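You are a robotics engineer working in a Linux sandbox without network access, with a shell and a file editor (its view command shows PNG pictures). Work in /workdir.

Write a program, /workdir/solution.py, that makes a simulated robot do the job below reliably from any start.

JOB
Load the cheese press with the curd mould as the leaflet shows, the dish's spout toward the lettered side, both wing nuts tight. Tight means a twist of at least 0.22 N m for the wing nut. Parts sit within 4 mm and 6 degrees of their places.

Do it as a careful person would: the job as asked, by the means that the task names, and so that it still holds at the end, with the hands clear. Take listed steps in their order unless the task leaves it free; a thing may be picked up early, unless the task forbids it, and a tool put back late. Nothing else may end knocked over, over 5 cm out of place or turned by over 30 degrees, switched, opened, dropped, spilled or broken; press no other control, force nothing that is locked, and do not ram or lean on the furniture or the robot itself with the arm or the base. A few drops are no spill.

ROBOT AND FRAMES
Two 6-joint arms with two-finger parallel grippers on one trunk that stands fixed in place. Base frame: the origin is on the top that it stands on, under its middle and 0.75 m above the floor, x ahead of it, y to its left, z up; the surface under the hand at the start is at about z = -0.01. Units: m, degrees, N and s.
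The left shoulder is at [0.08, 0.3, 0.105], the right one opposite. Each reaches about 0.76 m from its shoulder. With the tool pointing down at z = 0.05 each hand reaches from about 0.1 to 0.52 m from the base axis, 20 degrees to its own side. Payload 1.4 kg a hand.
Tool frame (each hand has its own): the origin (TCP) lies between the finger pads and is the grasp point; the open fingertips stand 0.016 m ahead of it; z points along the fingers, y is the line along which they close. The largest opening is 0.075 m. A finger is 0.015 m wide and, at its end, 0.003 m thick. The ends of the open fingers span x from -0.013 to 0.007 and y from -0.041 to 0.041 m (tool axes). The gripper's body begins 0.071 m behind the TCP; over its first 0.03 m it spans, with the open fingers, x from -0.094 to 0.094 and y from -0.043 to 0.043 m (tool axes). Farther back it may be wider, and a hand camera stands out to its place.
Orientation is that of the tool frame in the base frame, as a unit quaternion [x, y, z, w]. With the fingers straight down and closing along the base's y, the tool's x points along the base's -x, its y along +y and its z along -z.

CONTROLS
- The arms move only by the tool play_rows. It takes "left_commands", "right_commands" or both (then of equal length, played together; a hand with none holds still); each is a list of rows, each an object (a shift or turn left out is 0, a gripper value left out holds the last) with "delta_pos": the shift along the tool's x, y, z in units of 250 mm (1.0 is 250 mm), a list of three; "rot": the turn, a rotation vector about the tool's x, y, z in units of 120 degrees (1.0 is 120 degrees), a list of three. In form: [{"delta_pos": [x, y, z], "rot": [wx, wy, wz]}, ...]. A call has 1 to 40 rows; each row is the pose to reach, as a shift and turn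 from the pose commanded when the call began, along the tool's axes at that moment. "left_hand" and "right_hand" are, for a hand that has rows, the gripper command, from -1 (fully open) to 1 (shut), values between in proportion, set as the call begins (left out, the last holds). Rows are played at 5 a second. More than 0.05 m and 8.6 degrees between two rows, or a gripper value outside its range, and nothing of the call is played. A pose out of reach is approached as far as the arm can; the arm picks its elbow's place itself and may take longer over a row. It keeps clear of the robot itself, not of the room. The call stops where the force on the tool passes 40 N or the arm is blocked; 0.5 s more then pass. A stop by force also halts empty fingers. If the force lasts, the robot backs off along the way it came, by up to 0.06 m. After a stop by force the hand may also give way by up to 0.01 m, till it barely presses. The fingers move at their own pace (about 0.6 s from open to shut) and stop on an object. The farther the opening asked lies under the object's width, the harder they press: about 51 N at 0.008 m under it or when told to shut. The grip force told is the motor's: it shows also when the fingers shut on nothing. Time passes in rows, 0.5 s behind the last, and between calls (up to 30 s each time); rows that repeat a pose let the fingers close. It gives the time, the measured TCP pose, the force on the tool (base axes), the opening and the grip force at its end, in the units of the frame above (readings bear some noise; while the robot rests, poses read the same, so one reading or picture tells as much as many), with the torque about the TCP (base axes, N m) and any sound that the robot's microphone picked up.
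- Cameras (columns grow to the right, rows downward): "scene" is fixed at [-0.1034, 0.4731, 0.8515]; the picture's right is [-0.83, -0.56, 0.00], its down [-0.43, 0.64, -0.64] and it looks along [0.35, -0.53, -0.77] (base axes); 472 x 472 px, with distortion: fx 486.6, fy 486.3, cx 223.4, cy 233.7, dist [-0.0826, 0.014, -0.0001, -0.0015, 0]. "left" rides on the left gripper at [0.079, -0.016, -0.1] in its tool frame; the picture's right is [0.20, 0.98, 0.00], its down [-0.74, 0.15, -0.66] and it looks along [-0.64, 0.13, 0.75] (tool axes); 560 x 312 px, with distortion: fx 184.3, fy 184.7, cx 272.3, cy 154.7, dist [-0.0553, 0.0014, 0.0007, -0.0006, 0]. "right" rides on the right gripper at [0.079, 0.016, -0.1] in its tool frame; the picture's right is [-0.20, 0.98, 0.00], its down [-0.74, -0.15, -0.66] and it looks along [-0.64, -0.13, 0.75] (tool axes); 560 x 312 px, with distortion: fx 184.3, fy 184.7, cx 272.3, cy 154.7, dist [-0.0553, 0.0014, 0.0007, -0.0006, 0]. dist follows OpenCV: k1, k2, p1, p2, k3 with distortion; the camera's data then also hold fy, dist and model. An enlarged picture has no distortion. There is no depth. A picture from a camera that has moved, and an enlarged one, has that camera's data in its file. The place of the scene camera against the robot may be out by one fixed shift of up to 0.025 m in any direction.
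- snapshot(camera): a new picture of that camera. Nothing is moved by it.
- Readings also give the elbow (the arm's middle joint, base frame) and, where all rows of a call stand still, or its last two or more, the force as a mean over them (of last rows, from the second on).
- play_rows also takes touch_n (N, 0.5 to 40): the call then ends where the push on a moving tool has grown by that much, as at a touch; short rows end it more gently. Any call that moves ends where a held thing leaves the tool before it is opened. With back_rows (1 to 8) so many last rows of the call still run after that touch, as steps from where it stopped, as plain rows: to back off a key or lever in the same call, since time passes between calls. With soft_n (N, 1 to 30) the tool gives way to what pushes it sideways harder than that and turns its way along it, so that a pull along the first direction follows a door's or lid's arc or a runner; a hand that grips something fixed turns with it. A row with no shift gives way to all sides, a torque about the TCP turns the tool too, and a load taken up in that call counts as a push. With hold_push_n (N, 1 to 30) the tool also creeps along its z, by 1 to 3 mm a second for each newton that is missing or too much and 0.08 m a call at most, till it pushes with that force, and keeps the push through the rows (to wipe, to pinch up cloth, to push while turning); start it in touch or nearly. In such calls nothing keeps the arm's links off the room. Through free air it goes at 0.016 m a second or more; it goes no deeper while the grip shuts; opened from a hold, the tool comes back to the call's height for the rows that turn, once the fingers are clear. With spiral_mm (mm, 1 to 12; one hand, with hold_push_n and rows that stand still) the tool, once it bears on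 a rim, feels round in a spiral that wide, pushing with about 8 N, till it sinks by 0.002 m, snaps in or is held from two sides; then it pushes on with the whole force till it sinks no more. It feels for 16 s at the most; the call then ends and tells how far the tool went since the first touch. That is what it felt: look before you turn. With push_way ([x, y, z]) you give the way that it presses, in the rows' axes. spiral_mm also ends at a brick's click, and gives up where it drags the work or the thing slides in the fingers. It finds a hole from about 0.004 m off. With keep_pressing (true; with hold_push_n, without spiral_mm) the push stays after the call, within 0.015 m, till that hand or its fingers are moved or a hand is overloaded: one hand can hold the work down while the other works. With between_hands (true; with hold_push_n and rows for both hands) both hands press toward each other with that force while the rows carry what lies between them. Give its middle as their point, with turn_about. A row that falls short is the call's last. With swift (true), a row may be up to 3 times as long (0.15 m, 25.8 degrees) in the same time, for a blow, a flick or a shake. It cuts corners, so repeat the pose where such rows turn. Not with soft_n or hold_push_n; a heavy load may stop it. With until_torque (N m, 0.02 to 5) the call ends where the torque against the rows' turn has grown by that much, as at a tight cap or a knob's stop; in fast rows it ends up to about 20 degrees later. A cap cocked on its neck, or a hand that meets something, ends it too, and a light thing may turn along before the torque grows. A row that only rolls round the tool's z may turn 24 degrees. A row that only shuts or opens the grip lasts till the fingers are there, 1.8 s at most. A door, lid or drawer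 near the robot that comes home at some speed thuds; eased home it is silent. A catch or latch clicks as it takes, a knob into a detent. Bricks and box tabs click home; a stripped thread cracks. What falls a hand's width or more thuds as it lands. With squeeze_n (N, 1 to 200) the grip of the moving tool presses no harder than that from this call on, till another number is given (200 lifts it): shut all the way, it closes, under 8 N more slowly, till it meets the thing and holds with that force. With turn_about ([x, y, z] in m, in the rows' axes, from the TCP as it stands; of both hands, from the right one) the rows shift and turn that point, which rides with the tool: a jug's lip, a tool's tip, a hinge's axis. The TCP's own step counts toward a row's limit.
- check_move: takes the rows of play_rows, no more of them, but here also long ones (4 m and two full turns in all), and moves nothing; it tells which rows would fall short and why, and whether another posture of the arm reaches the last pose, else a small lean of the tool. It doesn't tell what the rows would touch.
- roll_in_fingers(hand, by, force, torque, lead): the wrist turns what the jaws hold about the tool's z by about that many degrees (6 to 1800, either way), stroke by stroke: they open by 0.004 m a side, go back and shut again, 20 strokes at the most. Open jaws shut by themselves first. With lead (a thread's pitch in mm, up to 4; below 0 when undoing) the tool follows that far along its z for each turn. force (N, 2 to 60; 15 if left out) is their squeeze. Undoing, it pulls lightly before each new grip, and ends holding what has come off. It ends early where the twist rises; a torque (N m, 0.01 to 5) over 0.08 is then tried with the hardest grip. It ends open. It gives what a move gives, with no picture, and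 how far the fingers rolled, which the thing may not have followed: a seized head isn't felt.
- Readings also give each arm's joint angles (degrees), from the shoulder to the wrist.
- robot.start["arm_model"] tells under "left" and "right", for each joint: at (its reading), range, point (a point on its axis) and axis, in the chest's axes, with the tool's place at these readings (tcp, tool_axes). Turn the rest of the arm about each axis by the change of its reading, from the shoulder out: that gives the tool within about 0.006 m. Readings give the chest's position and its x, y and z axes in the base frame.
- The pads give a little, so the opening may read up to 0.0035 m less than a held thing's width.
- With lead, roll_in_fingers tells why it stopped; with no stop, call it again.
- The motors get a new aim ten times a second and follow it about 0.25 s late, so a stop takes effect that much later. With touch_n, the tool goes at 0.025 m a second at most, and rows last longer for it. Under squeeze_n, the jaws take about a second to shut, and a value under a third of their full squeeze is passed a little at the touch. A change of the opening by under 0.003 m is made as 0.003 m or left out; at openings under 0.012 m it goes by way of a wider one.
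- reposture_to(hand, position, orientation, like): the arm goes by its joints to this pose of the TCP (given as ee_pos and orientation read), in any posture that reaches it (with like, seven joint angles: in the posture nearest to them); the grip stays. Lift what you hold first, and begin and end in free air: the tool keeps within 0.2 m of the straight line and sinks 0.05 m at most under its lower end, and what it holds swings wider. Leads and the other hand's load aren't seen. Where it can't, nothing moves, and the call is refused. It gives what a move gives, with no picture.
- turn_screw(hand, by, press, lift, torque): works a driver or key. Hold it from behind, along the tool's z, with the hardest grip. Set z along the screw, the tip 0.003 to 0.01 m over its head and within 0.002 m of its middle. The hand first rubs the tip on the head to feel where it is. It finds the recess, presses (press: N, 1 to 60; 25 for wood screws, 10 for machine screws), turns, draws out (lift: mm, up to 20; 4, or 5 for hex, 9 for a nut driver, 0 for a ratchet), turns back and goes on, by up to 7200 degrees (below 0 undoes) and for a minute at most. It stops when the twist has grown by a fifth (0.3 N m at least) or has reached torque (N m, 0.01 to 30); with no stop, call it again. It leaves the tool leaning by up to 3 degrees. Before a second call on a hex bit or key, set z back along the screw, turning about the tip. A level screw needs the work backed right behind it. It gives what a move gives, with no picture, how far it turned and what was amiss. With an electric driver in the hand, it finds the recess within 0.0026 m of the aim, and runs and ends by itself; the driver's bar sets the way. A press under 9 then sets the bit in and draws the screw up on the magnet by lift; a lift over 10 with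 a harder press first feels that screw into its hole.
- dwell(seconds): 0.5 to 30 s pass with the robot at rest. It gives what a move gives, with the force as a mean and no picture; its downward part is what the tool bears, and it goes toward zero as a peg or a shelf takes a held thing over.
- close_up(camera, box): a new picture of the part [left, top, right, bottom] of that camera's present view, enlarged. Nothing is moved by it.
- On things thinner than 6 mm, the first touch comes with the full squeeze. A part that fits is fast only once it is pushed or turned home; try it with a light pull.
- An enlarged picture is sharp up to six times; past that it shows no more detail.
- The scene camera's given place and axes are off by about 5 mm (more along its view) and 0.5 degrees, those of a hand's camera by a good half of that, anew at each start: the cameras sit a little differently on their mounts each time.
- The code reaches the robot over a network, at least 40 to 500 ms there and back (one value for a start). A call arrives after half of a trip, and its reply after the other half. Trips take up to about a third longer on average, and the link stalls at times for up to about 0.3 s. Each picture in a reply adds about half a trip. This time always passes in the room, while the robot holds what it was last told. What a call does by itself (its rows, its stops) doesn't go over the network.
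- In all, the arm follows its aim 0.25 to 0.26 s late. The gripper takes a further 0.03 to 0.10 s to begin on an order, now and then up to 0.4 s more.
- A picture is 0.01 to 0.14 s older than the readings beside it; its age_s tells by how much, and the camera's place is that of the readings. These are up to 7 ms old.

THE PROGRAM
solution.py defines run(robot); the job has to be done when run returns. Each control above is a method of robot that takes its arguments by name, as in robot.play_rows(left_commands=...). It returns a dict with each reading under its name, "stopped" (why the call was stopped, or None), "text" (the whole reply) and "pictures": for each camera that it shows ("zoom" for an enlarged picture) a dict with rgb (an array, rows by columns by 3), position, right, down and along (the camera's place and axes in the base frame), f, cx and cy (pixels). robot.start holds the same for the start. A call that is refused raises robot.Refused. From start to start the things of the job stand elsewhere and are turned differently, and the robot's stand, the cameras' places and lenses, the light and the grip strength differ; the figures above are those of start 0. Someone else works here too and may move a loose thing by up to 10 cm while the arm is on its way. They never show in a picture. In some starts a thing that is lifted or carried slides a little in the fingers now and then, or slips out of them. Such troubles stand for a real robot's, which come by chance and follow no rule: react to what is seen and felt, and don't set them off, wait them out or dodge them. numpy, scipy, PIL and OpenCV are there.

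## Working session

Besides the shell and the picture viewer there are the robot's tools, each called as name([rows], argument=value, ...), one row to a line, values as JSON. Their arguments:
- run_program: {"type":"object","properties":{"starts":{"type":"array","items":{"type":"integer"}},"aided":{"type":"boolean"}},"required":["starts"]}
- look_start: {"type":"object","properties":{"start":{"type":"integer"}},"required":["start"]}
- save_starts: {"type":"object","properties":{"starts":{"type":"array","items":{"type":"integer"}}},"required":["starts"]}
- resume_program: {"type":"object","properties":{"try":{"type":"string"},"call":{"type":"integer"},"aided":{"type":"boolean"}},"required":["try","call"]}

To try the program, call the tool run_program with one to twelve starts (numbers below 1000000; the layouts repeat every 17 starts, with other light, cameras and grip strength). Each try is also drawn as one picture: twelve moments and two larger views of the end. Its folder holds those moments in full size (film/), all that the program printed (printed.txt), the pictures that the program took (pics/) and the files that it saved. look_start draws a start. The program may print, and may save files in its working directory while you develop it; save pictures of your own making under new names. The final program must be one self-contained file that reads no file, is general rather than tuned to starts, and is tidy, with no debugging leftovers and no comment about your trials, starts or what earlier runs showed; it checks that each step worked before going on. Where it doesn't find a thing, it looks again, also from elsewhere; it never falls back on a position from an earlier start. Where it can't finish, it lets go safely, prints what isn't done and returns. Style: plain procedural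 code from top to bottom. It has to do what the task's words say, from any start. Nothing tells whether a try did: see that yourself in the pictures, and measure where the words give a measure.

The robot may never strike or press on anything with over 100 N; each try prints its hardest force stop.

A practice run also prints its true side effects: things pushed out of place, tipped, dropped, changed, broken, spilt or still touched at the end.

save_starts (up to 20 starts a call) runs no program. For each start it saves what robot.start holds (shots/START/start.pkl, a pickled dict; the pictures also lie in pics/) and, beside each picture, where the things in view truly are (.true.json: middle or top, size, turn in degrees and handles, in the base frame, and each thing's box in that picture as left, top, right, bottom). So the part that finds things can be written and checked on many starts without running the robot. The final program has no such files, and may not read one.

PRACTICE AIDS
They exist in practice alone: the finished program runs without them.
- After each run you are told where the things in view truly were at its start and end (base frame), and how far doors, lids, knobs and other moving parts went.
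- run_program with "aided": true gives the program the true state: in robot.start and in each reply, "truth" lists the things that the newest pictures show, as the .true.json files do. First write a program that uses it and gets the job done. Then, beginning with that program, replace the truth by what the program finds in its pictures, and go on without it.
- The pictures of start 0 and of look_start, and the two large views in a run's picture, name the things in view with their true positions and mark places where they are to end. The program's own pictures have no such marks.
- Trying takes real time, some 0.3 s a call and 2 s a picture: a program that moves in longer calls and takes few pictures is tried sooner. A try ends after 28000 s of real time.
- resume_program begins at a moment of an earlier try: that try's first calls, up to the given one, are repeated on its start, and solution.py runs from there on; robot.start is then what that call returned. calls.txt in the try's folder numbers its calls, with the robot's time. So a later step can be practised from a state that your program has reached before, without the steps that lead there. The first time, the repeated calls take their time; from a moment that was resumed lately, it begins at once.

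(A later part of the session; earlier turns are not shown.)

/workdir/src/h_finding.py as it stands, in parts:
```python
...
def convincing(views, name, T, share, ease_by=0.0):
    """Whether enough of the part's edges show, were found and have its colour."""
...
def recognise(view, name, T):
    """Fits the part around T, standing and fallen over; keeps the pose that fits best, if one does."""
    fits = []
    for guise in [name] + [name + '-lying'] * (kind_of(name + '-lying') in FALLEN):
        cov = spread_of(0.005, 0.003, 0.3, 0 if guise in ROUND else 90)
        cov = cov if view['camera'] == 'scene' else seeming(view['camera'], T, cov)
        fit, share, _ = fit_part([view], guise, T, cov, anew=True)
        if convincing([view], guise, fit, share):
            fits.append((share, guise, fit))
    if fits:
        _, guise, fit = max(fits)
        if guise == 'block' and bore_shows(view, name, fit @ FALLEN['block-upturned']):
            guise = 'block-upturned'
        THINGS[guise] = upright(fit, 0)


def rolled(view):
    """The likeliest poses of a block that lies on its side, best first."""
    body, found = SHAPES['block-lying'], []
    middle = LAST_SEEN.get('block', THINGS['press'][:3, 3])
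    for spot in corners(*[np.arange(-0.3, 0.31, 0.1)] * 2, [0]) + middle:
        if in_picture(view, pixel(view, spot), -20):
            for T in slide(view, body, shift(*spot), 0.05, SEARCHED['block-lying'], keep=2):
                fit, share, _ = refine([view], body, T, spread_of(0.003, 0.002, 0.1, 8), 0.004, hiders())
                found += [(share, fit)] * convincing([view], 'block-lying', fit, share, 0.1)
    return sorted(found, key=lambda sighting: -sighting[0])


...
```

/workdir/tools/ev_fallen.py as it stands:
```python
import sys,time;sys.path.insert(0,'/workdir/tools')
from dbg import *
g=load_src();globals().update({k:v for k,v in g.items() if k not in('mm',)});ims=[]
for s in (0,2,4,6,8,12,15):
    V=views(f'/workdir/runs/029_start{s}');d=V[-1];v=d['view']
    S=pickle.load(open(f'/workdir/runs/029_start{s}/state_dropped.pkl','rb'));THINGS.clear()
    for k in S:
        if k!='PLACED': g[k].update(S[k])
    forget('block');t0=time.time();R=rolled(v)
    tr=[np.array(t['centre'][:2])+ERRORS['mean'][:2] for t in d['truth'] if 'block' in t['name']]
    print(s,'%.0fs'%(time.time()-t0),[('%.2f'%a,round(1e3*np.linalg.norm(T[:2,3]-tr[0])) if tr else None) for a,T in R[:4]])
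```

```bash
cd /workdir && cat src/e_space.py src/i_choosing.py; cat dev/trace.py dev/d1.py dev/e9.py; cat tools/b.sh
```

```text
# ---------------------------------------------------------------- room to move
# A solid is a frame and an upright prism in it: the half sides a and b of its
# plan, the radius by which that is rounded outward, and its height.

THINGS = {}
BULK = dict(
    press=[(shift(), 0.07, 0.13, 0, 0.034), (shift(), 0.012, 0.155, 0, 0.008)]
    + [(shift(y=y), 0, 0, 0.004, ROD_TOP) for y in RODS],
    dish=[(shift(), 0, 0, 0.058, 0.02), (shift(0.073, 0, 0.011), 0.015, 0.011, 0, 0.009)],
    mould=[(shift(), 0, 0, 0.0425, 0.08)],
    follower=[(shift(), 0, 0, 0.038, 0.008), (shift(), 0, 0, 0.011, 0.028)],
    block=[(shift(), 0, 0, 0.024, 0.05)],
    bar=[(shift(), 0.019, 0.12, 0, 0.018)],
    nut=[(shift(), 0, 0, 0.012, 0.013), (shift(z=0.003), 0.0195, 0, 0.002, 0.0205)],
    leaflet=[(BOARD @ shift(0.03), 0.035, 0.215, 0, 0.3), (shift(0.095), 0.1, 0.215, 0, 0.01)])
BULK.update({kind: [(T @ frame, *sizes) for frame, *sizes in BULK[kind.split('-')[0]]] for kind, T in FALLEN.items()})
PARTS = ('dish', 'mould', 'follower', 'block', 'bar', 'first nut', 'second nut')
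PLACED = []


def kind_of(name):
    return name.split()[-1]


def standing(name):
    return name.split('-')[0]


def pose_of(name):
    return next((tool(hand) @ arm['hold'] for hand, arm in ARMS.items() if arm['load'] == name), THINGS[name])


def height_of(name):
    return skin(kind_of(name), np.eye(4))[:, 2].max()


def beam(p, q, radius):
    """A round solid from p to q."""
    z = unit(np.subtract(q, p))
    x = unit(np.cross(z, (0.1, 1.0, 0.01)))
    T = shift(*p)
    T[:3, :3] = np.c_[x, np.cross(z, x), z]
    return T, 0, 0, radius, np.linalg.norm(np.subtract(q, p))


def arm_beams(hand, q=None):
    q = ARMS[hand]['q'] if q is None else q
    places = carry(stand(hand), links(hand, q + ERRORS['mean'][ARMS[hand]['offsets']])[0])
    ends = carry(tool(hand, q), [(-0.044, 0, -0.2), (-0.044, 0, -0.09), (-0.02, 0, -0.03), (-0.09, 0, -0.078),
                                 (0.005, 0, -0.078), (0.1, 0, -0.11)])
    return [beam(places[0], places[1], 0.045), beam(places[1] + 0.02 * UP, places[2], 0.05),
            beam(places[2], places[3], 0.045), beam(ends[0], ends[1], 0.04), beam(ends[1], ends[2], 0.05),
            beam(ends[3], ends[4], 0.045), beam(ends[1], ends[5], 0.015)]


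def fixtures(more=0.0):
    """The camera's pole and the arms' feet, their upright parts thicker by more."""
    here = stand()
    found = [(here @ shift(z=-0.01), 0, 0, 0.058, 0.055), beam(*carry(here, [(0, 0, 0), (-0.01, 0, 0.12)]), 0.04),
             beam(*carry(here, [(0, 0, 0.05), (-0.1, 0, 0.6)]), 0.035 + more)]
    for hand in HANDS:
        foot = here @ shift(*ARMS[hand]['foot'], -0.01)
        found += [(foot, 0.037, 0.1, 0, 0.028), (foot, 0, 0, 0.048 + more, 0.15)]
    return found


def solids(hand=None, skip=()):
    """Everything that the hand must keep clear of, but for the things in skip."""
    found = fixtures(0.01) + [beam for other in HANDS if hand not in (None, other) for beam in arm_beams(other)]
    if 'table' not in skip:
        found.append((shift(z=-0.1), 2, 2, 0, 0.1))
    for name, T in THINGS.items():
        if name not in skip:
            found += [(T @ frame, *sizes) for frame, *sizes in BULK[kind_of(name)]]
    return found


def distance(P, obstacles):
    """How far each of the points lies outside the solids."""
    result = np.full(P.shape[:-1], 1.0, np.float32)
    P = P.astype(np.float32)
    for T, a, b, radius, height in obstacles:
        U = inv(T).astype(np.float32)
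        x, y, z = (P @ U[k, :3] + U[k, 3] for k in range(3))
        x, y = np.abs(x) - a, np.abs(y) - b
        side = np.hypot(np.maximum(x, 0), np.maximum(y, 0)) + np.minimum(np.maximum(x, y), 0) - radius
        end = np.maximum(-z, z - height)
        result = np.minimum(result, np.hypot(np.maximum(side, 0), np.maximum(end, 0)) + np.minimum(np.maximum(side, end), 0))
    return result


def finger_balls(opening):
    half = [(0.0005, 0.0015, 0.012, 0.004), (0.002, 0.002, 0.002, 0.005), (-0.009, 0.001, 0.001, 0.005),
            (0.001, 0.003, -0.013, 0.007), (-0.02, 0.002, -0.014, 0.006), (-0.002, 0.006, -0.031, 0.01),
            (-0.033, 0.003, -0.031, 0.008), (-0.006, 0.011, -0.052, 0.014), (-0.05, 0.003, -0.049, 0.01),
            (-0.075, 0.003, -0.058, 0.01)]
    return np.array([(x, s * (opening / 2 + y), z, r) for x, y, z, r in half for s in (1, -1)])


def body_balls(hand):
    eye = ARMS[hand]['mount'][:3, 3]
    return np.array([(x, y, -0.077, 0.014) for x in np.linspace(-0.082, -0.005, 5) for y in (-0.031, -0.01, 0.01, 0.031)]
                    + [(-0.045, 0, z, 0.033) for z in (-0.11, -0.14, -0.17)]
                    + [(x, eye[1] * (x + 0.02) / 0.1, -0.113, 0.012) for x in (-0.005, 0.015, 0.035, 0.055, 0.072)]
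                    + [(0.088, eye[1], -0.11, 0.02)])


def skin(kind, T):
    """Points, as balls without a radius, all over a part at pose T."""
    points = []
    for frame, a, b, radius, height in BULK[kind]:
        plan = np.array([(u, v) for u in np.linspace(-a - radius, a + radius, int((a + radius) / 0.011) + 2)
                         for v in np.linspace(-b - radius, b + radius, int((b + radius) / 0.011) + 2)])
        core = np.clip(plan, (-a, -b), (a, b))
        plan = core + unit(plan - core) * np.minimum(np.linalg.norm(plan - core, axis=1, keepdims=True), radius)
        points += [carry(frame, np.c_[plan, np.full(len(plan), z)]) for z in np.linspace(0, height, int(height / 0.04) + 2)]
    points = carry(T, np.vstack(points))
    return np.c_[points, np.zeros(len(points))]


def ball_room(T, balls, obstacles):
    """For each tool pose T, the least room that the balls riding on it leave."""
    P = balls[:, :3] @ np.swapaxes(T[..., :3, :3], -1, -2) + T[..., None, :3, 3]
    return (distance(P, obstacles) - balls[:, 3]).min(-1)


def arm_room(hand, q, obstacles):
    """For each row of joint readings, the least room around the gripper's body and the arm's links."""
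    places = carry(stand(hand), links(hand, q + ERRORS['mean'][ARMS[hand]['offsets']])[0])
    shoulder, elbow, wrist, bend = (places[..., k:k + 1, :] for k in range(4))
    T, balls = tool(hand, q), body_balls(hand)
    motor = bend + 0.06 * unit(np.cross(T[..., None, :3, 2], np.cross(bend - wrist, wrist - elbow)))
    on_links = np.concatenate([elbow + (wrist - elbow) * np.linspace(0, 1, 6)[:, None], bend, motor], -2)
    P = balls[:, :3] @ np.swapaxes(T[..., :3, :3], -1, -2) + T[..., None, :3, 3]
    upper = elbow - shoulder
    nearest = shoulder + upper * np.clip(np.sum((P - shoulder) * upper, -1) / ARMS[hand]['upper'] ** 2, 0, 1)[..., None]
    own = np.linalg.norm(P - nearest, axis=-1) - balls[:, 3] - 0.052
    return np.min([ball_room(T, balls, obstacles), own.min(-1), distance(on_links, obstacles).min(-1) - 0.038], 0)


def paced(hand, path, pace):
    """The path of joint angles with steps put in, so that none is longer than pace times a plain row."""
    rows = [path[0]]
    for a, b in zip(path, path[1:]):
        T = links(hand, np.linspace(a, b, 5))[1]
        shifts = np.linalg.norm(np.diff(T[:, :3, 3], axis=0), axis=1)
        turned = np.degrees(np.linalg.norm(np.diff(T[:, :3, :3], axis=0), axis=(1, 2))) / np.sqrt(2)
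        count = 4 * max(shifts.max() / 0.03, turned.max() / 5.4, np.abs(b - a).max() / 32) / pace
        rows += list(np.linspace(a, b, max(1, int(np.ceil(count))) + 1)[1:])
    return np.array(rows)


def ways_to(hand, goal):
    """Some paths to the joint readings goal: straight, over the top at several heights, and bowed in or out."""
    def displaced(q, height, outward=0.0):
        T = tool(hand, q)
        way = turn(z=bearing(hand, T[:3, 3]))[:3, 0]
        return leaned(hand, shift(*(outward * way + max(height - T[2, 3], 0) * UP)) @ T)

    start = ARMS[hand]['q']
    ways, up, down = [[start, goal]], [start], [goal]
    for height in np.arange(min(tool(hand, q)[2, 3] for q in (start, goal)) + 0.025, 0.36, 0.025):
        up = up + [displaced(start, height)] * int(height > tool(hand, start)[2, 3])
        down = [displaced(goal, height)] * int(height > tool(hand, goal)[2, 3]) + down
        ways += [up + [goal], [start] + down, up + down]
        for outward in (-0.14, -0.07, 0.07):
            bow = [displaced(up[-1] + (down[0] - up[-1]) * share, height, outward) for share in (0.2, 0.8)]
            ways += [up + bow + down, [start] + bow + [goal], up + bow + [goal], [start] + bow + down]
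    return [paced(hand, np.array(way), 0.6) for way in ways if spare(hand, np.array(way)[1:-1]).min(initial=9) > 2]


def route(hand, goal, margin=0.028):
    """The shortest way to the joint readings goal that keeps clear of everything, or None."""
    arm = ARMS[hand]
    balls, obstacles = finger_balls(arm['opening']), solids(hand, [arm['load']])
    if arm['load']:
        balls = np.vstack([balls, skin(kind_of(arm['load']), arm['hold'])])
    # A loose part may have been put anywhere since it was seen, so the way keeps above them all if it can.
    clutter = [(shift(), 2, 2, 0, max([0] + [height_of(name) for name in PARTS if name not in PLACED + [arm['load']]]))]

    def need(room, slope, most):
        return np.minimum(np.minimum(room[0] + slope, room[-1] + slope[-1] - slope) - 0.002, most)

    best, least = None, 0.5
    for way in sorted(ways_to(hand, goal), key=len):
        T = tool(hand, way)
        room = np.minimum(ball_room(T, balls, obstacles), arm_room(hand, way, obstacles))
        wanted = need(room, 0.002 * np.arange(len(way)), margin)
        height = ball_room(T, balls, clutter)
        gone = np.r_[0, np.cumsum(np.linalg.norm(np.diff(T[:, :2, 3], axis=0), axis=1))]
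        short = max(np.max((wanted - room) / np.maximum(wanted, 0.005)), np.max(need(height, 0.6 * gone, 0.015) - height) / 0.2)
        if short < least:
            best, least = way[1:], short
        if short < 0.02:
            break
    return best


# ---------------------------------------------------------------- choosing a grip

TIP = 0.016
# What a part goes on, how high above that one's foot, and how far it slides down into or over it.
SEAT = dict(dish=('press', 0.0285, 0.0055), mould=('dish', 0.0025, 0.005), follower=('mould', 0.054, 0.026),
            block=('follower', 0.008, 0.020), bar=('press', 0.143, 0.027), nut=('press', ROD_TOP, 0.0))
ANY_TURN = np.arange(0, 360, 10.0)
ALIKE = dict(dish=[0.0], mould=ANY_TURN, follower=ANY_TURN, block=ANY_TURN, bar=[0.0, 180.0], nut=[0.0, 180.0])
# Where the fingertips take a part (they close along y), how far open they come, and how poor a choice that is.
TAKEN = dict(
    dish=[(turn(z=a) @ shift(0.0571, 0, 0.009) @ turn(z=flip) @ shift(-0.005), 0.016, 0)
          for a in range(35, 330, 10) for flip in (90, -90)],
    mould=[(shift(0.0412, 0, 0.062) @ turn(z=flip) @ shift(-0.005), 0.02, 0) for flip in (90, -90)],
    follower=[(shift(z=0.0115), 0.038, 0)],
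    block=[(shift(z=0.028), 0.07, 0)],
    bar=[(shift(0, y, 0.004) @ turn(z=90), 0.06, (y / 0.04) ** 2) for y in (-0.03, -0.015, 0, 0.015, 0.03)],
    nut=[(shift(z=0.004) @ turn(z=a), 0.036 + abs(a) / 2000, (a / 15) ** 2) for a in (-12, 0, 12)]
    + [(shift(z=0.007) @ turn(z=90), 0.06, 3.0)])
TAKEN.update({kind: [(shift(z=z) @ turn(z=a), opening, 0) for a in range(0, 360, step)] for kind, z, opening, step in
              (('block-lying', 0.012, 0.07, 90), ('block-upturned', 0.02, 0.07, 180), ('nut-lying', 0.0005, 0.06, 180))})
ALIKE.update({kind: [0.0] for kind in FALLEN})


def leaning(degrees):
    """The tool over its fingertips, leaning about the closing line where the pads bear."""
    return shift(z=0.005) @ DOWN @ turns(1, degrees) @ shift(z=0.005 - TIP)


def grips(kind):
    """The tool's poses in the part's frame, leaning about the closing line; their openings; their poorness."""
    found = [(place @ leaning(lean), opening, poor + (lean / 25) ** 2)
             for place, opening, poor in TAKEN[kind] for lean in range(-45, 36, 5)]
    return [np.array(column) for column in zip(*found)]


def seat_of(name):
    """Where the part is to end. The lettered side of the press is its -x side."""
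    kind = kind_of(name)
    support, height, _ = SEAT[kind]
    T = (upright(THINGS[support]) if support in PLACED + ['press'] else seat_of(support)) @ shift(z=height)
    if kind == 'nut':
        return T @ shift(y=RODS[PARTS.index(name) - 5])
    if kind in ('mould', 'follower'):
        return shift(*np.clip(THINGS['press'][:2, 3] - T[:2, 3], -0.0008, 0.0008)) @ T
    return T @ turn(z=180) if kind == 'dish' else T


def strain(hand, name, tools, opening, rise, skip=()):
    """How awkward each of the tool poses is for holding the part, there and up to rise above."""
    arm = ARMS[hand]
    q = angles(hand, np.array([shift(z=z) @ tools for z in (0, rise / 2, rise)]))
    over = np.maximum(q[..., 3] - arm['range'][1, 3] + 3, 0)
    loose = spare(hand, q - over[..., None] * np.eye(6)[3]).min(0)
    tipped = over.max(0) / (6 if name == 'bar' and skip else 1.5)
    able = (loose > 1.5) & (tipped < 3) & (np.abs(tools[..., 2, 1]) < 0.5)
    q = q[:, able]
    room = np.minimum(arm_room(hand, q, solids(skip=[name])),
                      ball_room(tool(hand, q), finger_balls(opening), solids(skip=[name, 'table', *skip])) + 0.006)
    result = np.full(loose.shape, np.inf)
    result[able] = 4 * np.exp(-loose[able] / 4) + tipped[able] ** 2 + 12 * np.exp(-room.min(0, initial=1) / 0.007) \
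        + (np.linalg.norm(tools[able][:, :2, 3] - arm['foot'], axis=1) / 0.55) ** 4 \
        + sum(4 * np.exp(-(np.abs(q[0] - bad).max(1) / 12) ** 2) for bad in arm['shunned'])
    return result


def over_swing(found, half):
    """From the strains at ANY_TURN (rows), the worst in a swing by half to either side of each."""
    return np.max([np.roll(found, k, 0) for k in range(-half // 10, half // 10 + 1)], 0)


def strains(hand, name, T, turned, seated=False):
    """The strain for each of the part's turns at T (rows) and each grip (columns)."""
    kind = kind_of(name)
    G, openings, _ = grips(kind)
    rise, skip = (SEAT[kind][2] + 0.006, ['mould']) if seated else (0.03, [])
    found = strain(hand, name, T @ turns(2, turned)[:, None] @ G, openings.max(), rise, skip)
    return over_swing(found, 40) if kind == 'nut' and seated else found


def best_grip(name, goal, turned, seated, hands=HANDS):
    """The least strain to take the part and set it at goal, and the hand, its tool's pose in the part and its opening."""
    kind, found = kind_of(name), []
    G, openings, poor = grips(kind)
    for hand in hands:
        taking = strains(hand, name, THINGS[name], ALIKE[kind])
        total = taking + strains(hand, name, goal, turned, seated).min(0) + poor
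        m, n = np.unravel_index(np.argmin(total), total.shape)
        found.append((total[m, n], hand, turn(z=ALIKE[kind][m]) @ G[n], openings[n]))
    return min(found, key=lambda choice: choice[0])


def end_turns(name):
    return ANY_TURN if kind_of(name) == 'nut' else ALIKE[kind_of(name)]


def free_spots(name):
    """Clear places on the table, those first that lie on the part's way to the press."""
    spots = corners(np.arange(0.15, 0.46, 0.06), np.arange(-0.54, 0.55, 0.06), [0])
    obstacles = solids(skip=[name, 'table']) + [(THINGS['press'], 0.11, 0.03, 0, 0.03)]
    spots = spots[distance(spots + 0.01 * UP, obstacles) > 0.05]
    way = np.linalg.norm(spots - THINGS[name][:3, 3], axis=1) + np.linalg.norm(spots - THINGS['press'][:3, 3], axis=1)
    return spots[np.argsort(way)[:30]]


def raised(name):
    """A pose on the table, turned so far that the fallen part drops onto its foot from it, and the strain of that.

    If no grip allows that where it lies, the pose is one that merely lies better.
    """
    kind, best = kind_of(name), (np.inf, None)
    G, openings, poor = grips(kind)
    for hand in HANDS:
        taking = strains(hand, name, THINGS[name], [0.0]) + poor
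        for spot, angle in product(free_spots(name)[:12], (0, 65, 70, 75, 80)):
            T = turn(y=-angle)
            poses = shift(*spot - skin(kind, T)[:, 2].min() * UP) @ turns(2, np.arange(0, 360, 20.0)) @ T
            total = (strain(hand, name, poses[:, None] @ G, openings[0], 0.03) + taking).min(1) + min(80 - angle, 35) / 4
            if total.min() < best[0]:
                best = total.min(), poses[np.argmin(total)]
    return best


def stopover(name):
    """A free place on the table where the part can be set down and taken anew for its seat, and the strain of that."""
    kind, best = kind_of(name), (np.inf, None)
    poor, turned = grips(kind)[2], np.arange(0, 360, 15.0) if kind not in ROUND else ANY_TURN
    first = [strains(hand, name, THINGS[name], ALIKE[kind]).min(0) + poor for hand in HANDS]
    last = [strains(hand, name, seat_of(name), end_turns(name), True).min(0) + poor for hand in HANDS]
    obstacles = solids(skip=[name, 'table'])
    for spot in free_spots(name):
        poses = shift(*spot) @ turns(2, turned)
        there = [strains(hand, name, shift(*spot), turned) for hand in HANDS]
        legs = [np.min([(strained + end).min(1) for strained, end in zip(there, ends)], 0) for ends in (first, last)]
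        if kind != 'dish':
            legs = [np.minimum(leg, np.roll(leg, len(turned) // 2)) if kind not in ROUND else np.full_like(leg, leg.min()) for leg in legs]
        total = legs[0] + legs[1] + 12 * np.exp(-ball_room(poses, skin(kind, np.eye(4)), obstacles) / 0.01)
        if total.min() < best[0]:
            best = total.min(), poses[np.argmin(total)]
    return best
import functools,copy
DEPTH=[0]
def tr(name,show):
    f=globals()[name]
    @functools.wraps(f)
    def w(*a,**k):
        DEPTH[0]+=1
        try: r=f(*a,**k)
        finally: DEPTH[0]-=1
        try:
            s=show(r,*a,**k)
            if s is not None: log(' '*DEPTH[0]+name,s)
        except Exception: log('trace',name,traceback.format_exc())
        return r
    globals()[name]=w
def pose(T): return '%s y%.1f t%.1f'%(mm(T[:3,3]),yaw_of(T),tilt_of(T))
def _pic(r,robot,camera,*a,**k):
    r['n']=len(VIEWS);keep(camera,r,fits=[]);return None
tr('close_up',_pic);tr('snapshot',_pic)
def _fit(r,views,name,T,cov,*a,**k):
    for v in views: VIEWS[v['n']]['fits'].append((name,T,cov,r[0],r[1],v['T']))
    return '#%s %s share %.2f step %s'%(','.join(str(v['n']) for v in views),name,r[1],mm(gap(T,r[0])))
tr('fit_part',_fit)
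tr('fit_press',lambda r,views,cov:_fit(r,views,'press',THINGS['press'],cov))
CALLS=[0]
def _note(r,reply):
    CALLS[0]+=1
    if reply.get('stopped'): return 'STOP %s | %s'%(reply['stopped'],reply['text'][:300].replace('\n',' '))
    for k in reply:
        if 'sound' in k and reply[k]: return 'SOUND %s'%reply[k]
tr('note',_note)
def F(h): return 'F%s'%np.round(NOW[h+'_contact_force'])
tr('settle',lambda r,robot,h,T,*a,**k:'%s off %.1f %s'%(h,r*1e3,mm(gap(T,tool(h)))))
tr('glide',lambda r,robot,h,T,*a,**k:'%s %s miss %s %s'%(h,r,mm(gap(T,tool(h))),F(h)))
tr('ease',lambda r,robot,h,q,free=True,**k:None if free else '%s miss %s %s'%(h,mm(gap(tool(h,q),tool(h))),F(h)))
tr('travel',lambda r,robot,h,q,*a,**k:'%s q%s miss %s'%(h,q.round(0),mm(gap(tool(h,q),tool(h)))))
tr('jaws',lambda r,robot,h,o,*a,**k:'%s %.3f -> %.4f %.0fN call %d'%(h,o,ARMS[h]['opening'],NOW[h+'_grip_force'],CALLS[0]))
tr('check_hold',lambda r,robot,h,*a,**k:'%s part %s'%(r,pose(inv(THINGS['press'])@tool(h)@ARMS[h]['hold'])))
tr('observe',lambda r,h,n,*a,**k:'%s %s %s'%(n,r,pose(inv(THINGS['press'])@THINGS[n])))
tr('recognise',lambda r,v,n,T:'%s %s %s'%(v['camera'],n,[(k,pose(THINGS[k])) for k in THINGS if standing(k)==n]))
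tr('raised',lambda r,n:'%s %.1f %s'%(n,r[0],r[1] is not None and pose(r[1])))
tr('bore_shows',lambda r,*a:'%s'%r)
tr('sight_press',lambda r,robot,h,*a:'%s %s'%(r,ERRORS['mean'][ARMS[h]['offsets']].round(1)))
tr('best_grip',lambda r,n,*a,**k:'%s %.1f %s b%.0f o%.0f'%(n,r[0],r[1],np.degrees(np.arcsin(r[2][2,0])),r[3]*1e3))
tr('take',lambda r,robot,n,*a:'%s %s'%(n,r))
tr('sink',lambda r,robot,h,seat,d:'%s lifted %.1f of %.0f'%(r,1e3*lifted(h,seat),1e3*d))
tr('stir',lambda r,robot,h,T,rad:'%s %s'%(mm(gap(T,pose_of(ARMS[h]['load']))),F(h)))
tr('shows_seated',lambda r,robot,h,n:'%s %s %s'%(n,r,[t for t in truths() if n in t[0]]))
tr('stopover',lambda r,n:'%s %.1f %s'%(n,r[0],r[1] is not None and pose(r[1])))
tr('forget',lambda r,n:n)
tr('lookout',lambda r,h,T:'%s'%mm(gap(T,tool(h,r)@ARMS[h]['hold'])))
def _init(self,*a): log('TROUBLE',*a);Exception.__init__(self,*a)
Trouble.__init__=_init
tr('steady',lambda r,robot,h,a:ARMS[h]['halt'])
def checkpoint(tag):
    log('CHECKPOINT',tag,'call',CALLS[0]-1)
    pickle.dump(dict(ARMS=ARMS,ERRORS=ERRORS,THINGS=THINGS,CAMERAS={k:dict(v,lab=v['lab'][...,:0],rgb=None) for k,v in CAMERAS.items()},PLACED=PLACED),open('state_%s.pkl'%tag.replace(' ','_'),'wb'))
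def resume(robot,path):
    S=pickle.load(open(path,'rb'))
    for k,v in S.items(): globals()[k].extend(v) if k=='PLACED' else globals()[k].update(v)
    note(robot.start)
def truths():
    return [(t['name'],t['centre'],t['yaw']) for t in NOW.get('truth') or []]
def run(robot):
    try:
        wake(robot);survey(robot)
        rng=np.random.default_rng(int(abs(robot.start['left_ee_pos'][2])*1e5))
        for name in ('first nut','block','second nut','mould','follower'):
            try:
                home=THINGS[name]
                c,hand,G,o=best_grip(name,home,[0.0],False)
                bearings_taken(robot,hand);jaws(robot,hand,o)
                if not take(robot,name,hand,G,o): empty_hands(robot);find(robot);continue
                h=rng.uniform(.05,.17)
                glide(robot,hand,shift(z=h-.04)@tool(hand),.8)
                q=ARMS[hand]['q'].copy();q[0]+=rng.choice([-8,8])
                drive(robot,hand,[q],.8,**{hand+'_hand':1-2*(ARMS[hand]['opening']+.006)/WIDEST})
                ARMS[hand].update(load=None,sag=ARMS[hand]['light'])
                note(robot.dwell(seconds=2));snapshot(robot,hand)
                log('DROP',name,round(h,2),[(t['tilt'],mm(np.array(t['centre'])-home[:3,3]).round(0).tolist()) for t in NOW['truth'] if kind_of(name) in t['name']])
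            except Trouble: pass
        for hand in HANDS: park(robot,hand)
        snapshot(robot,'scene');checkpoint('dropped')
    except Exception: log(traceback.format_exc())
    save()
tr('bring',lambda r,robot,n,*a:checkpoint(n))
tr('tighten',lambda r,robot:'ALL DONE')
_run=run
def run(robot):
    try: _run(robot);snapshot(robot,'scene')
    except Exception: log(traceback.format_exc())
    save()
#!/bin/sh
cd /workdir; tools/build.sh src/z_run.py dev/log.py dev/trace.py dev/nlib.py ${1:-dev/e9.py}
```

```bash
cd /workdir && python3 - <<'E'
import sys;sys.path.insert(0,'tools');from sub import *
sub('src/h_finding.py',("""                found += [(share, fit)] * convincing([view], 'block-lying', fit, share, 0.1)
""","""                if convincing([view], 'block-lying', fit, share, 0.1):
                    found.append((share, fit))
"""),("_, guise, fit = max(fits)","_, guise, fit = max(fits, key=lambda fit: fit[0])"))
E
time python3 tools/ev_fallen.py; cat src/f_robot.py src/g_looking.py
```

```text
0 9s [('0.57', 284), ('0.57', 281), ('0.57', 284), ('0.55', 204)]
2 9s [('0.66', 292), ('0.56', 3), ('0.56', 3), ('0.47', 412)]
4 7s [('0.59', 336), ('0.53', 319), ('0.50', 384), ('0.43', 326)]
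6 10s [('0.60', 5), ('0.60', 5), ('0.51', 253)]
8 8s [('0.39', 219), ('0.39', 378), ('0.39', 220), ('0.39', 487)]
12 9s [('0.59', 540), ('0.56', 187), ('0.54', 528), ('0.52', 175)]
15 8s [('0.55', 238), ('0.54', 5), ('0.50', 389), ('0.47', 385)]
# ---------------------------------------------------------------- moving

NOW = {}
FRICTION = np.array([0.5, 0.85, 0.95, 0.9, 0.65, 0.65])  # degrees by which a joint trails its aim
WIDEST = 0.075


class Trouble(Exception):
    """A step can't be done."""


def note(reply):
    NOW.update(reply)
    for hand in HANDS:
        T = shift(*NOW[hand + '_ee_pos'])
        T[:3, :3] = Rotation.from_quat(NOW[hand + '_orientation']).as_matrix()
        ARMS[hand].update(q=joints(hand, T), opening=NOW[hand + '_opening'])
    return reply


def loosen(hand, degrees):
    """Lets the joints' offsets drift a little, as they do with posture and load, and the first by its backlash."""
    k = np.arange(21)[ARMS[hand]['offsets']]
    ERRORS['cov'][k, k] += np.maximum(degrees * np.array([0.5, 0.6, 0.7, 1, 1, 1]), (0.15, 0, 0, 0, 0, 0)) ** 2


def steady(robot, hand, aim):
    """Gives the arm a known aim again, after a stop has reset it."""
    arm = ARMS[hand]
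    arm.update(aim=in_range(hand, aim), lead=np.zeros(6))
    T = links(hand, arm['aim'])[1]
    try:
        note(robot.reposture_to(hand=hand, position=T[:3, 3].tolist(), like=list(NOW[hand + '_joint angles']),
                                orientation=Rotation.from_matrix(T[:3, :3]).as_quat().tolist()))
    except robot.Refused:
        arm['aim'] = arm['q']


def rows_for(hand, aims):
    """Joint aims as rows, whose rotation vectors run on without a jump past half a turn."""
    rows, last = [], np.zeros(3)
    for T in inv(links(hand, ARMS[hand]['aim'])[1]) @ links(hand, aims)[1]:
        last = min((rotvec(T), rotvec(T) - 360 * unit(rotvec(T))), key=lambda v: np.linalg.norm(v - last))
        rows.append(dict(delta_pos=(T[:3, 3] / 0.25).tolist(), rot=(last / 120).tolist()))
    return {hand + '_commands': rows}


def play(robot, hand, aims, **how):
    """Plays joint aims as rows; False if the robot stopped short."""
    arm = ARMS[hand]
    for first in range(0, len(aims), 40):
        part, before = aims[first:first + 40], arm['q']
        reply = note(robot.play_rows(**rows_for(hand, part), **how))
        moved = np.abs(arm['q'] - before)
        loosen(hand, min(0.06 * np.sqrt(moved.max()), 0.4) + min(0.012 * moved[:3].max(), 0.5))
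        if reply['stopped'] or 'out of reach' in reply['text']:
            arm['halt'] = reply['stopped'] or 'out of reach'
            steady(robot, hand, arm['q'] + arm['sag'])
            steady(robot, other_than(hand), ARMS[other_than(hand)]['aim'])
            return False
        arm['aim'] = part[-1]
    return True


def in_range(hand, q):
    low, high = ARMS[hand]['range']
    return np.clip(q, low + 1.2, high - 1.2)


def drive(robot, hand, path, pace=1.0, free=True, wait=0, **how):
    """Takes the arm through a path of joint readings after wait rows, each joint's aim leading it by its friction.

    In free air, some of what it then still trails by is taken for sag and made up for from there on.
    """
    arm = ARMS[hand]
    if spare(hand, np.array(path)).min() < min(spare(hand, arm['q']), 0) - 3:
        raise Trouble(f'the {hand} arm cannot reach so far')
    q = paced(hand, np.vstack([arm['q'], path]), pace)
    aims = [arm['aim']] * (1 + wait)
    for step, goal in zip(np.diff(q, axis=0), q[1:]):
        arm['lead'] = np.clip(arm['lead'] + 8 * step, -FRICTION, FRICTION)
        aims.append(in_range(hand, goal + arm['lead'] + arm['sag']))
    done = play(robot, hand, paced(hand, np.array(aims + aims[-1:]), 1.5)[1:], **how)
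    if done and free:
        arm['sag'] += 0.3 * np.clip(arm['aim'] - arm['q'] - arm['lead'] - arm['sag'], -2, 2)
    return done


def glide(robot, hand, T, pace=0.4, **how):
    """Moves the tool to T in a straight line."""
    here = tool(hand)
    step = gap(here, T)
    count = int(np.linalg.norm(step[:3]) / 0.012 + np.linalg.norm(step[3:]) / 5) + 1
    path = [leaned(hand, nudged(here, step * k / count), room=2.0) for k in range(1, count + 1)]
    return drive(robot, hand, path, pace, **how)


def ease(robot, hand, goal, free=True, rows=20):
    """A short, exact move: the joints' aims quiver about the goal less and less, which undoes their friction."""
    arm = ARMS[hand]
    k = np.arange(rows)[:, None]
    middle = arm['q'] + (goal - arm['q']) * np.minimum((k + 1) / (0.4 * rows), 1) + arm['sag']
    quiver = FRICTION * (1, 1, -1, 1, 1, 1) * (1.3 - 0.8 * k / rows) * (-1) ** (k // 2)
    aims = in_range(hand, np.vstack([middle + quiver, middle[-1]]))
    arm['lead'] = np.zeros(6)
    done = play(robot, hand, paced(hand, np.vstack([arm['aim'], aims]), 1.5)[1:])
    if done and free:
        arm['sag'] += 0.85 * np.clip(arm['aim'] - arm['q'] - arm['sag'], -1.5, 1.5)
    return done


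def settle(robot, hand, T, within=0.001, marks=((0, 0, 0.01),), tries=4):
    """Corrects the tool's pose till some points that ride on it are within so much of their places; gives the miss."""
    goal = leaned(hand, T, carry(T, marks).mean(0), 2.5)
    T = tool(hand, goal)
    if np.linalg.norm(gap(tool(hand), T)[:3]) > 0.008:
        glide(robot, hand, T)
    sag = ARMS[hand]['sag'].copy()
    for attempt in range(tries + 1):
        off = np.linalg.norm((carry(tool(hand), marks) - carry(T, marks)) * (1, 1, 0.6), axis=1).max()
        if off < within and np.linalg.norm(gap(tool(hand), T)[3:]) < 0.4 + 600 * within or attempt == tries:
            break
        if not ease(robot, hand, goal):
            break
    if off > within + 0.002:
        ARMS[hand]['sag'] = sag
    return off


def jaws_at(hand, opening):
    """The order for the jaws; with a squeeze given they shut gently."""
    return {hand + '_hand': float(np.clip(1 - 2 * opening / WIDEST, -1, 1)), 'squeeze_n': 200}


def jaws(robot, hand, opening):
    play(robot, hand, np.tile(ARMS[hand]['aim'], (3, 1)), **jaws_at(hand, opening))


def travel(robot, hand, goal):
    """Goes to the joint readings goal by a clear way, with the other arm out of it, and backs off if it is held up."""
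    arm = ARMS[hand]
    if goal is not arm['rest']:
        park(robot, other_than(hand))
    way, sag, start = route(hand, goal), arm['sag'].copy(), arm['q']
    if way is None:
        arm['shunned'].append(goal)
        raise Trouble(f'there is no clear way for the {hand} arm')
    arm['parked'] = False
    if not drive(robot, hand, way, 0.8 if arm['load'] else 1.2):
        raise Trouble(f'the {hand} arm was stopped')
    if np.linalg.norm(gap(tool(hand), tool(hand, goal))[:3]) > 0.035:
        arm['sag'] = sag
        passed = np.vstack([start, way[:np.argmin(np.linalg.norm(way - arm['q'], axis=1))]])
        drive(robot, hand, passed[::-1][:5], 0.6, free=False)
        raise Trouble(f'the {hand} arm was held up')
    arm['parked'] = goal is arm['rest']


def park(robot, hand):
    if not ARMS[hand]['parked']:
        travel(robot, hand, ARMS[hand]['rest'])


def wake(robot):
    """Sets up what is kept of the robot."""
    learn_arms(robot.start)
    note(robot.start)
    THINGS.clear()
    PLACED.clear()
    for hand, arm in ARMS.items():
        arm.update(aim=arm['q'], lead=np.zeros(6), sag=np.zeros(6), load=None, hold=None, parked=False, sighted=False,
                   halt=None, shunned=[])
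    learn_cameras(robot.start)


# ---------------------------------------------------------------- looking

CAMERAS = {}


def fingers(opening):
    """The two fingers' edges and bodies in the tool's frame."""
    edges, lumps = [], []
    for s in (1, -1):
        outer = [(0.007, s * (opening / 2 + y), z) for y, z in
                 ((0.0015, 0.014), (0.0042, -0.003), (0.0087, -0.02), (0.0165, -0.038), (0.0229, -0.054))]
        inner = [(x, s * (opening / 2 + y), z) for x, y, z in
                 ((-0.0035, -0.0006, 0.014), (-0.0202, -0.0004, -0.005), (-0.0379, 0.0008, -0.025))]
        for chain, out in ((outer, (0, s, 0)), (inner, (0, -s, 0))):
            edges += [line(p, q, out, light=1, pitch=0.002) for p, q in zip(chain, chain[1:])]
        edges.append(line((0.0045, s * opening / 2, 0.016), (0.0045, s * (opening / 2 + 0.0015), 0.016), (0, 0, 1), light=1))
        lumps.append(np.array([(x, s * (opening / 2 + y), z) for x, y, z in (
            (0.0075, -0.001, 0.0168), (0.0075, 0.003, 0.0168), (-0.0045, -0.001, 0.0168), (-0.0045, 0.003, 0.0168),
            (-0.07, -0.001, -0.058), (0.0075, 0.001, -0.06), (0.0075, 0.024, -0.06), (-0.07, 0.01, -0.058))]))
    return shape(edges), shape([], lumps=lumps + [corners((-0.1, 0.007), (-0.065, 0.065), (-0.09, -0.058))])


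def learn_cameras(start):
    """Keeps the lenses, and finds from the fingers in its picture how each hand camera sits on its mount."""
    for camera, picture in start['pictures'].items():
        CAMERAS[camera] = make_view(picture)
    for hand, arm in ARMS.items():
        view = dict(CAMERAS[hand], T=inv(links(hand, arm['q'])[1]) @ CAMERAS[hand]['T'])
        seen = refine([view], fingers(arm['opening'])[0], np.eye(4), spread_of(0.003, 0.003, 0.3, 0.3), 0.008)[0]
        arm['mount'] = inv(seen) @ view['T']


def screens(beams):
    """Round solids as things that hide what lies behind them."""
    return [(shape([], [(0, 0, 0, radius, 0, height)]), T) for T, a, _, radius, height in beams if a == 0]


def posed(camera, view=None):
    """The view (the camera's whole one if left out) with its place in the world and what covers it."""
    view = dict(view or CAMERAS[camera], camera=camera)
    if camera == 'scene':
        return dict(view, T=CAMERAS['scene']['T'], cover=screens(fixtures() + arm_beams('left') + arm_beams('right')))
    T = tool(camera)
    return dict(view, T=T @ ARMS[camera]['mount'], cover=[(fingers(ARMS[camera]['opening'])[1], T)])


def snapshot(robot, camera):
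    return posed(camera, make_view(note(robot.snapshot(camera=camera))['pictures'][camera]))


def close_up(robot, camera, points, pad=0.0):
    """An enlarged picture of the points and of what lies within pad of them."""
    view = posed(camera)
    size = np.array(view['lab'].shape[1::-1])
    uv = pixel(view, np.vstack([points + pad * k for k in np.vstack([np.eye(3), -np.eye(3)])]))
    low, high = np.clip(uv.min(0) - 3, 0, size), np.clip(uv.max(0) + 3, 0, size)
    half = size / 2 * np.clip(np.max((high - low) / size), 1 / 6, 1)
    middle = np.clip((low + high) / 2, half, size - half)
    box = [int(round(v)) for v in np.r_[middle - half, middle + half]]
    return posed(camera, make_view(note(robot.close_up(camera=camera, box=box))['pictures']['zoom']))


def hiders(*names):
    """The other things, as they may stand in front of these."""
    return [(SHAPES[kind_of(other)], pose_of(other)) for other in THINGS if other not in names]


def covered(cover, eye, points):
    return np.any([hidden(body, carry(inv(T), eye), carry(inv(T), points)) for body, T in cover], 0)


def past_hand(hand, view):
    """A hand camera's enlarged view with the fingers and what they hold blanked out, so that their edges don't mislead."""
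    view, load = posed(hand, view), ARMS[hand]['load']
    cover = view['cover'] + [(SHAPES[kind_of(name)], pose_of(name)) for name in [load] if name]
    h, w = view['lab'].shape[:2]
    cells = (np.dstack(np.meshgrid(np.arange(1.5, w, 4), np.arange(1.5, h, 4))) - view['centre']) / view['f']
    far = carry(view['T'], np.insert(cells.reshape(-1, 2), 2, 1, axis=1))
    blank = covered(cover, view['T'][:3, 3], far).reshape(cells.shape[:2]).astype(np.float32)
    return dict(view, open=cv2.resize(1 - cv2.dilate(blank, None), (w, h)))


def sway(hand, T):
    """How each of the robot's errors would displace a thing at T in the hand's pictures."""
    here = tool(hand)
    return np.stack([gap(T, here @ inv(tool(hand, errors=ERRORS['mean'] + step)) @ T) / 1e-3
                     for step in 1e-3 * np.eye(21)], 1)


def fullest(views, body, T, others=()):
    return max(views, key=lambda view: len(traced(view, body, T, others)[0]))


def best_fit(views, body, T, cov, others=(), turned=(0,), guesses=()):
    """The best fit of the body around T; it is searched for first if it may be far off."""
    span, seeds = 2.5 * np.sqrt(max(cov[0, 0], cov[1, 1])), [T, *guesses]
    if span > 0.005 or len(turned) > 1:
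        seeds += slide(fullest(views, body, T, others), body, T, span, turned, others, 2 + len(turned) // 10)
    fits = [refine(views, body, seed, cov, np.clip(span, 0.003, 0.008), others, T) for seed in seeds]
    return max(fits, key=lambda fit: fit[1])


def adopt(hand, T, fit, info, slack):
    """Shares the step from T to its fit between the robot's errors and the thing; gives the thing's pose."""
    H, P = sway(hand, T), ERRORS['cov']
    seen = inv(tool(hand)) @ fit
    weight = np.linalg.inv(H @ P @ H.T + slack)
    ERRORS['mean'] = ERRORS['mean'] + P @ H.T @ weight @ gap(T, fit)
    ERRORS['cov'] = P - P @ H.T @ (weight - weight @ np.linalg.solve(weight + info, weight)) @ H @ P
    return tool(hand) @ seen


def seeming(hand, T, slack):
    """How far from T a thing may seem to be, if it may truly be off by slack."""
    H = sway(hand, T)
    return H @ ERRORS['cov'] @ H.T + slack


def look_at(robot, camera, name, pad=0.008):
    return close_up(robot, camera, skin(kind_of(name), pose_of(name))[:, :3], pad)


def fit_press(views, cov):
    """Fits the press with the round parts in it, and then its own edges alone, which are known more exactly."""
    T, names = THINGS['press'], ['press'] + PLACED[:4]
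    loaded, others = joined([(SHAPES[name], inv(T) @ upright(THINGS[name])) for name in names]), hiders(*names)
    ends = [dict(loaded, edges=rod_end(y)) for y in RODS]
    guesses = [seed for end in ends for seed in slide(fullest(views[::-1], end, T, others), end, T, 0.01, others=others, keep=1)]
    turned = (-4, 0, 4) if cov[0, 0] + cov[1, 1] > 0.01 ** 2 else (0,)
    fit, share, info = best_fit(views, loaded, T, cov, others, turned, guesses)
    play = spread_of(0.0007, 0.0007, 0.2, 0.2)
    bare = dict(loaded, edges=SHAPES['press']['edges'])
    fit, _, more = refine(views, bare, fit, np.linalg.inv(np.linalg.inv(cov) + info) + play, 0.0015, others)
    return fit, share, more + info @ np.linalg.inv(np.eye(6) + play @ info)


def sight_press(robot, hand, views=()):
    """Corrects the arm's errors by a look at the press; False if it doesn't show."""
    T, slack = THINGS['press'], spread_of(0.0002, 0.0002, 0.1, 0.05)
    cov = seeming(hand, T, slack)
    views = [look_at(robot, hand, 'press', 2 * np.sqrt(cov[0, 0] + cov[1, 1])), *views]
    for _ in range(3):
        cov = seeming(hand, T, slack)
        fit, share, info = fit_press([past_hand(hand, view) for view in views], cov)
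        if share < 0.3:
            return False
        adopt(hand, T, fit, info, slack)
        if np.linalg.norm(gap(T, fit)[:3]) < 0.006:
            break
        loosen(hand, 0.5)
    return True


def vantage(hand, points, distances, avoid):
    """Joint readings, near the present ones but not near those in avoid, from which the hand's camera sees the points."""
    arm, middle = ARMS[hand], points.mean(0)
    aims = [shift(*(-arm['mount'][:3, 3] - d * unit(np.array([-0.42, 0, 1])))) for d in distances]
    T = shift(*middle) @ turns(2, np.arange(0, 360, 15.0))[:, None, None] @ DOWN \
        @ turns(1, np.arange(-10, 46, 10.0))[:, None] @ np.array(aims)
    q = angles(hand, T.reshape(-1, 4, 4))
    q = q[spare(hand, q) > 4]
    if not len(q):
        return None
    T, obstacles = tool(hand, q), solids(hand)
    room = np.minimum(arm_room(hand, q, obstacles), ball_room(T, finger_balls(WIDEST), obstacles))
    eyes = T @ arm['mount']
    slope = unit(eyes[:, :3, 3] - middle)[:, 2]
    cost = np.abs(q - arm['q']).max(1) / 150 + 3 * np.linalg.norm(eyes[:, :3, 3] - middle, axis=1) + 2 * (1 - slope)
    cost += 40 * np.maximum(0.045 - room, 0) + sum(2 * np.exp(-(np.abs(q - a).max(1) / 35) ** 2) for a in avoid)
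    for k in np.argsort(cost)[:12]:
        if room[k] > 0.025 and route(hand, q[k]) is not None:
            return q[k]
    return None


def go_look(robot, hand, points, distances=(0.2, 0.26, 0.32), avoid=()):
    """Takes the hand to where it sees the points; False if there is no such place."""
    park(robot, other_than(hand))
    q = vantage(hand, points, distances, avoid)
    if q is not None:
        travel(robot, hand, q)
    return q is not None


def resting_place(hand):
    """Joint readings with the arm swung aside, where it hides least of the table from the scene camera."""
    arm = ARMS[hand]
    table = corners(np.arange(0.05, 0.55, 0.025), np.arange(-0.65, 0.66, 0.025), [0.02])
    worth = np.exp(-((table[:, 0] - 0.3) / 0.25) ** 2 - (table[:, 1] / 0.6) ** 2)
    options = [leaned(hand, stand() @ shift(*arm['foot']) @ turn(z=swing * arm['side']) @ shift(reach, 0, 0.23) @ DOWN, room=6)
               for swing in (85, 100, 115, 130) for reach in (0.26, 0.3, 0.34)]
    return min(options, key=lambda q: worth @ covered(screens(arm_beams(hand, q)), CAMERAS['scene']['T'][:3, 3], table)
               + 0.01 * abs(q[0]))


real	1m1.403s
user	1m0.634s
sys	0m0.651s
```

```bash
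cd /workdir && cat tools/dbg.py; cat dev/log.py
```

```text
import json,pickle,glob,sys
def load_src(*names):
    g={}
    for p in sorted(glob.glob('/workdir/src/*.py')):
        if not names or p.split('/')[-1][0] in names: exec(compile(open(p).read(),p,'exec'),g)
    return g
import numpy as np,cv2
np.set_printoptions(precision=4,suppress=True,linewidth=160)
def picture(p):
    c=json.load(open(p.replace('.png','.json')));c['rgb']=cv2.imread(p)[...,::-1].copy();return c
def draw(g,view,items,s=1,gain=1.0,others=()):
    im=np.clip(view['rgb'][...,::-1]*255*gain,0,255).astype(np.uint8)
    im=cv2.resize(im,None,fx=s,fy=s,interpolation=cv2.INTER_CUBIC)
    cols=[(0,0,255),(0,255,0),(255,255,0),(255,0,255),(0,255,255),(255,128,0),(0,128,255),(255,255,255)]
    for k,(b,T) in enumerate(items):
        b=g['SHAPES'][b] if isinstance(b,str) else b
        for p in (g['traced'](view,b,T,others)[1]+.5)*s-.5:
            x,y=int(round(p[0])),int(round(p[1]));im[y:y+(2 if s>1 else 1),x:x+2]=cols[k%8]
    return im
def sheet(ims,path,cols=3,labels=None):
    h=max(i.shape[0] for i in ims);w=max(i.shape[1] for i in ims);M=np.zeros((h*((len(ims)+cols-1)//cols),w*cols,3),np.uint8)
    for k,i in enumerate(ims):
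        y,x=k//cols*h,k%cols*w;M[y:y+i.shape[0],x:x+i.shape[1]]=i
        if labels: cv2.putText(M,str(labels[k]),(x+3,y+14),0,.45,(0,255,255),1)
    cv2.imwrite(path,M)
def truth(s):
    T={}
    for c in('scene','left','right'):
        for t in json.load(open(f'/workdir/shots/{s%17}/pics/000_{c}.true.json'))['things']: T[(t['name'],tuple(t['centre']))]=t
    return list(T.values())

def plot(series,title='',size=(320,260)):
    W,H=size;im=np.full((H,W,3),255,np.uint8)
    X=np.concatenate([s[0] for s in series]);Y=np.concatenate([s[1] for s in series])
    lo=np.array([X.min(),Y.min()]);hi=np.array([X.max(),Y.max()])+1e-9
    f=lambda x,y:(int(36+(x-lo[0])/(hi[0]-lo[0])*(W-44)),int(H-18-(y-lo[1])/(hi[1]-lo[1])*(H-34)))
    for a in(0,1):
        st=10**np.floor(np.log10((hi[a]-lo[a])/2));st*=2 if (hi[a]-lo[a])/st>10 else 1
        for v in np.arange(np.ceil(lo[a]/st),hi[a]/st)*st:
            p,q=(f(v,lo[1]),f(v,hi[1])) if a==0 else (f(lo[0],v),f(hi[0],v))
            cv2.line(im,p,q,(150,150,150) if abs(v)<1e-9 else (225,225,225));cv2.putText(im,'%g'%round(v,5),(p[0]-8,H-4) if a==0 else (1,p[1]+3),0,.32,(0,0,0))
    cols=[(0,0,220),(0,150,0),(220,0,0),(200,0,200),(0,150,200),(0,0,0)]
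    for k,s in enumerate(series):
        P=[f(x,y) for x,y in zip(s[0],s[1])]
        for p in P: cv2.circle(im,p,2,cols[k%6],-1)
        if len(s)>2: cv2.polylines(im,[np.array(P)],False,cols[k%6])
    cv2.putText(im,title,(40,11),0,.4,(0,0,0));return im

def views(path,only=None):
    V=pickle.load(open(path if path.endswith('pkl') else path+'/views.pkl','rb'))
    for k,d in enumerate(V):
        if only is not None and k not in only: continue
        v=d['view'];im=d.pop('rgb')
        if im.ndim<3: im=cv2.imdecode(im,1)
        v.setdefault('open',np.ones((1,1),np.float32))
        v['rgb']=im.astype(np.float32)/255
        v['lab']=cv2.GaussianBlur(cv2.cvtColor(v['rgb'],cv2.COLOR_RGB2LAB),(0,0),0.9)
    return V
def restore(g,d):
    g['THINGS'].clear();g['THINGS'].update(d['things']);g['ERRORS'].update(d['errors']);g['ARMS'].update(d['arms'])
KIND={'whey dish':'dish','curd mould':'mould','follower plate':'follower','pressure block':'block','press bar':'bar','wing nut':'nut','cheese press leaflet':'leaflet'}
EXTRA={12:[dict(name='wing nut',centre=[.055,.079,.006],yaw=-120)],16:[dict(name='wing nut',centre=[.261,-.151,.009],yaw=7)]}
def true_poses(g,s):
    out=[]
    for t in truth(s)+EXTRA.get(s%17,[]):
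        k=KIND[t['name']];T=g['shift'](*t['centre'][:2])@g['turn'](z=t['yaw']-(90 if k in('dish','bar') else 0))
        if k=='dish': T=T@g['shift'](-.015)
        out.append((k,T))
    return out
def mm(g): return (np.asarray(g)*[1e3,1e3,1e3,1,1,1][:len(g)]).round(1)
def survey_run(s): return '/workdir/runs/%s_start%d'%('010' if s<9 else '011',s)
import pickle,time,traceback
np.set_printoptions(precision=4,suppress=True,linewidth=200)
LOGF=open('log.txt','w')
def log(*a): print('[%6.1f]'%NOW.get('time',0),*a,file=LOGF,flush=True)
def mm(g): return (np.asarray(g)*[1e3,1e3,1e3,1,1,1][:len(g)]).round(1)
VIEWS=[]
def keep(tag,view,**more):
    VIEWS.append(dict(more,tag=tag,n=NPIC[0],view={k:v for k,v in view.items() if k not in('lab','rgb')},rgb=cv2.imencode('.jpg',(view['rgb']*255).round().astype(np.uint8),[cv2.IMWRITE_JPEG_QUALITY,94])[1],things=dict(THINGS),errors=dict(ERRORS),arms=pickle.loads(pickle.dumps(ARMS)),truth=NOW.get('truth')))
NPIC=[0]
def save(): pickle.dump(VIEWS,open('views.pkl','wb'))
```

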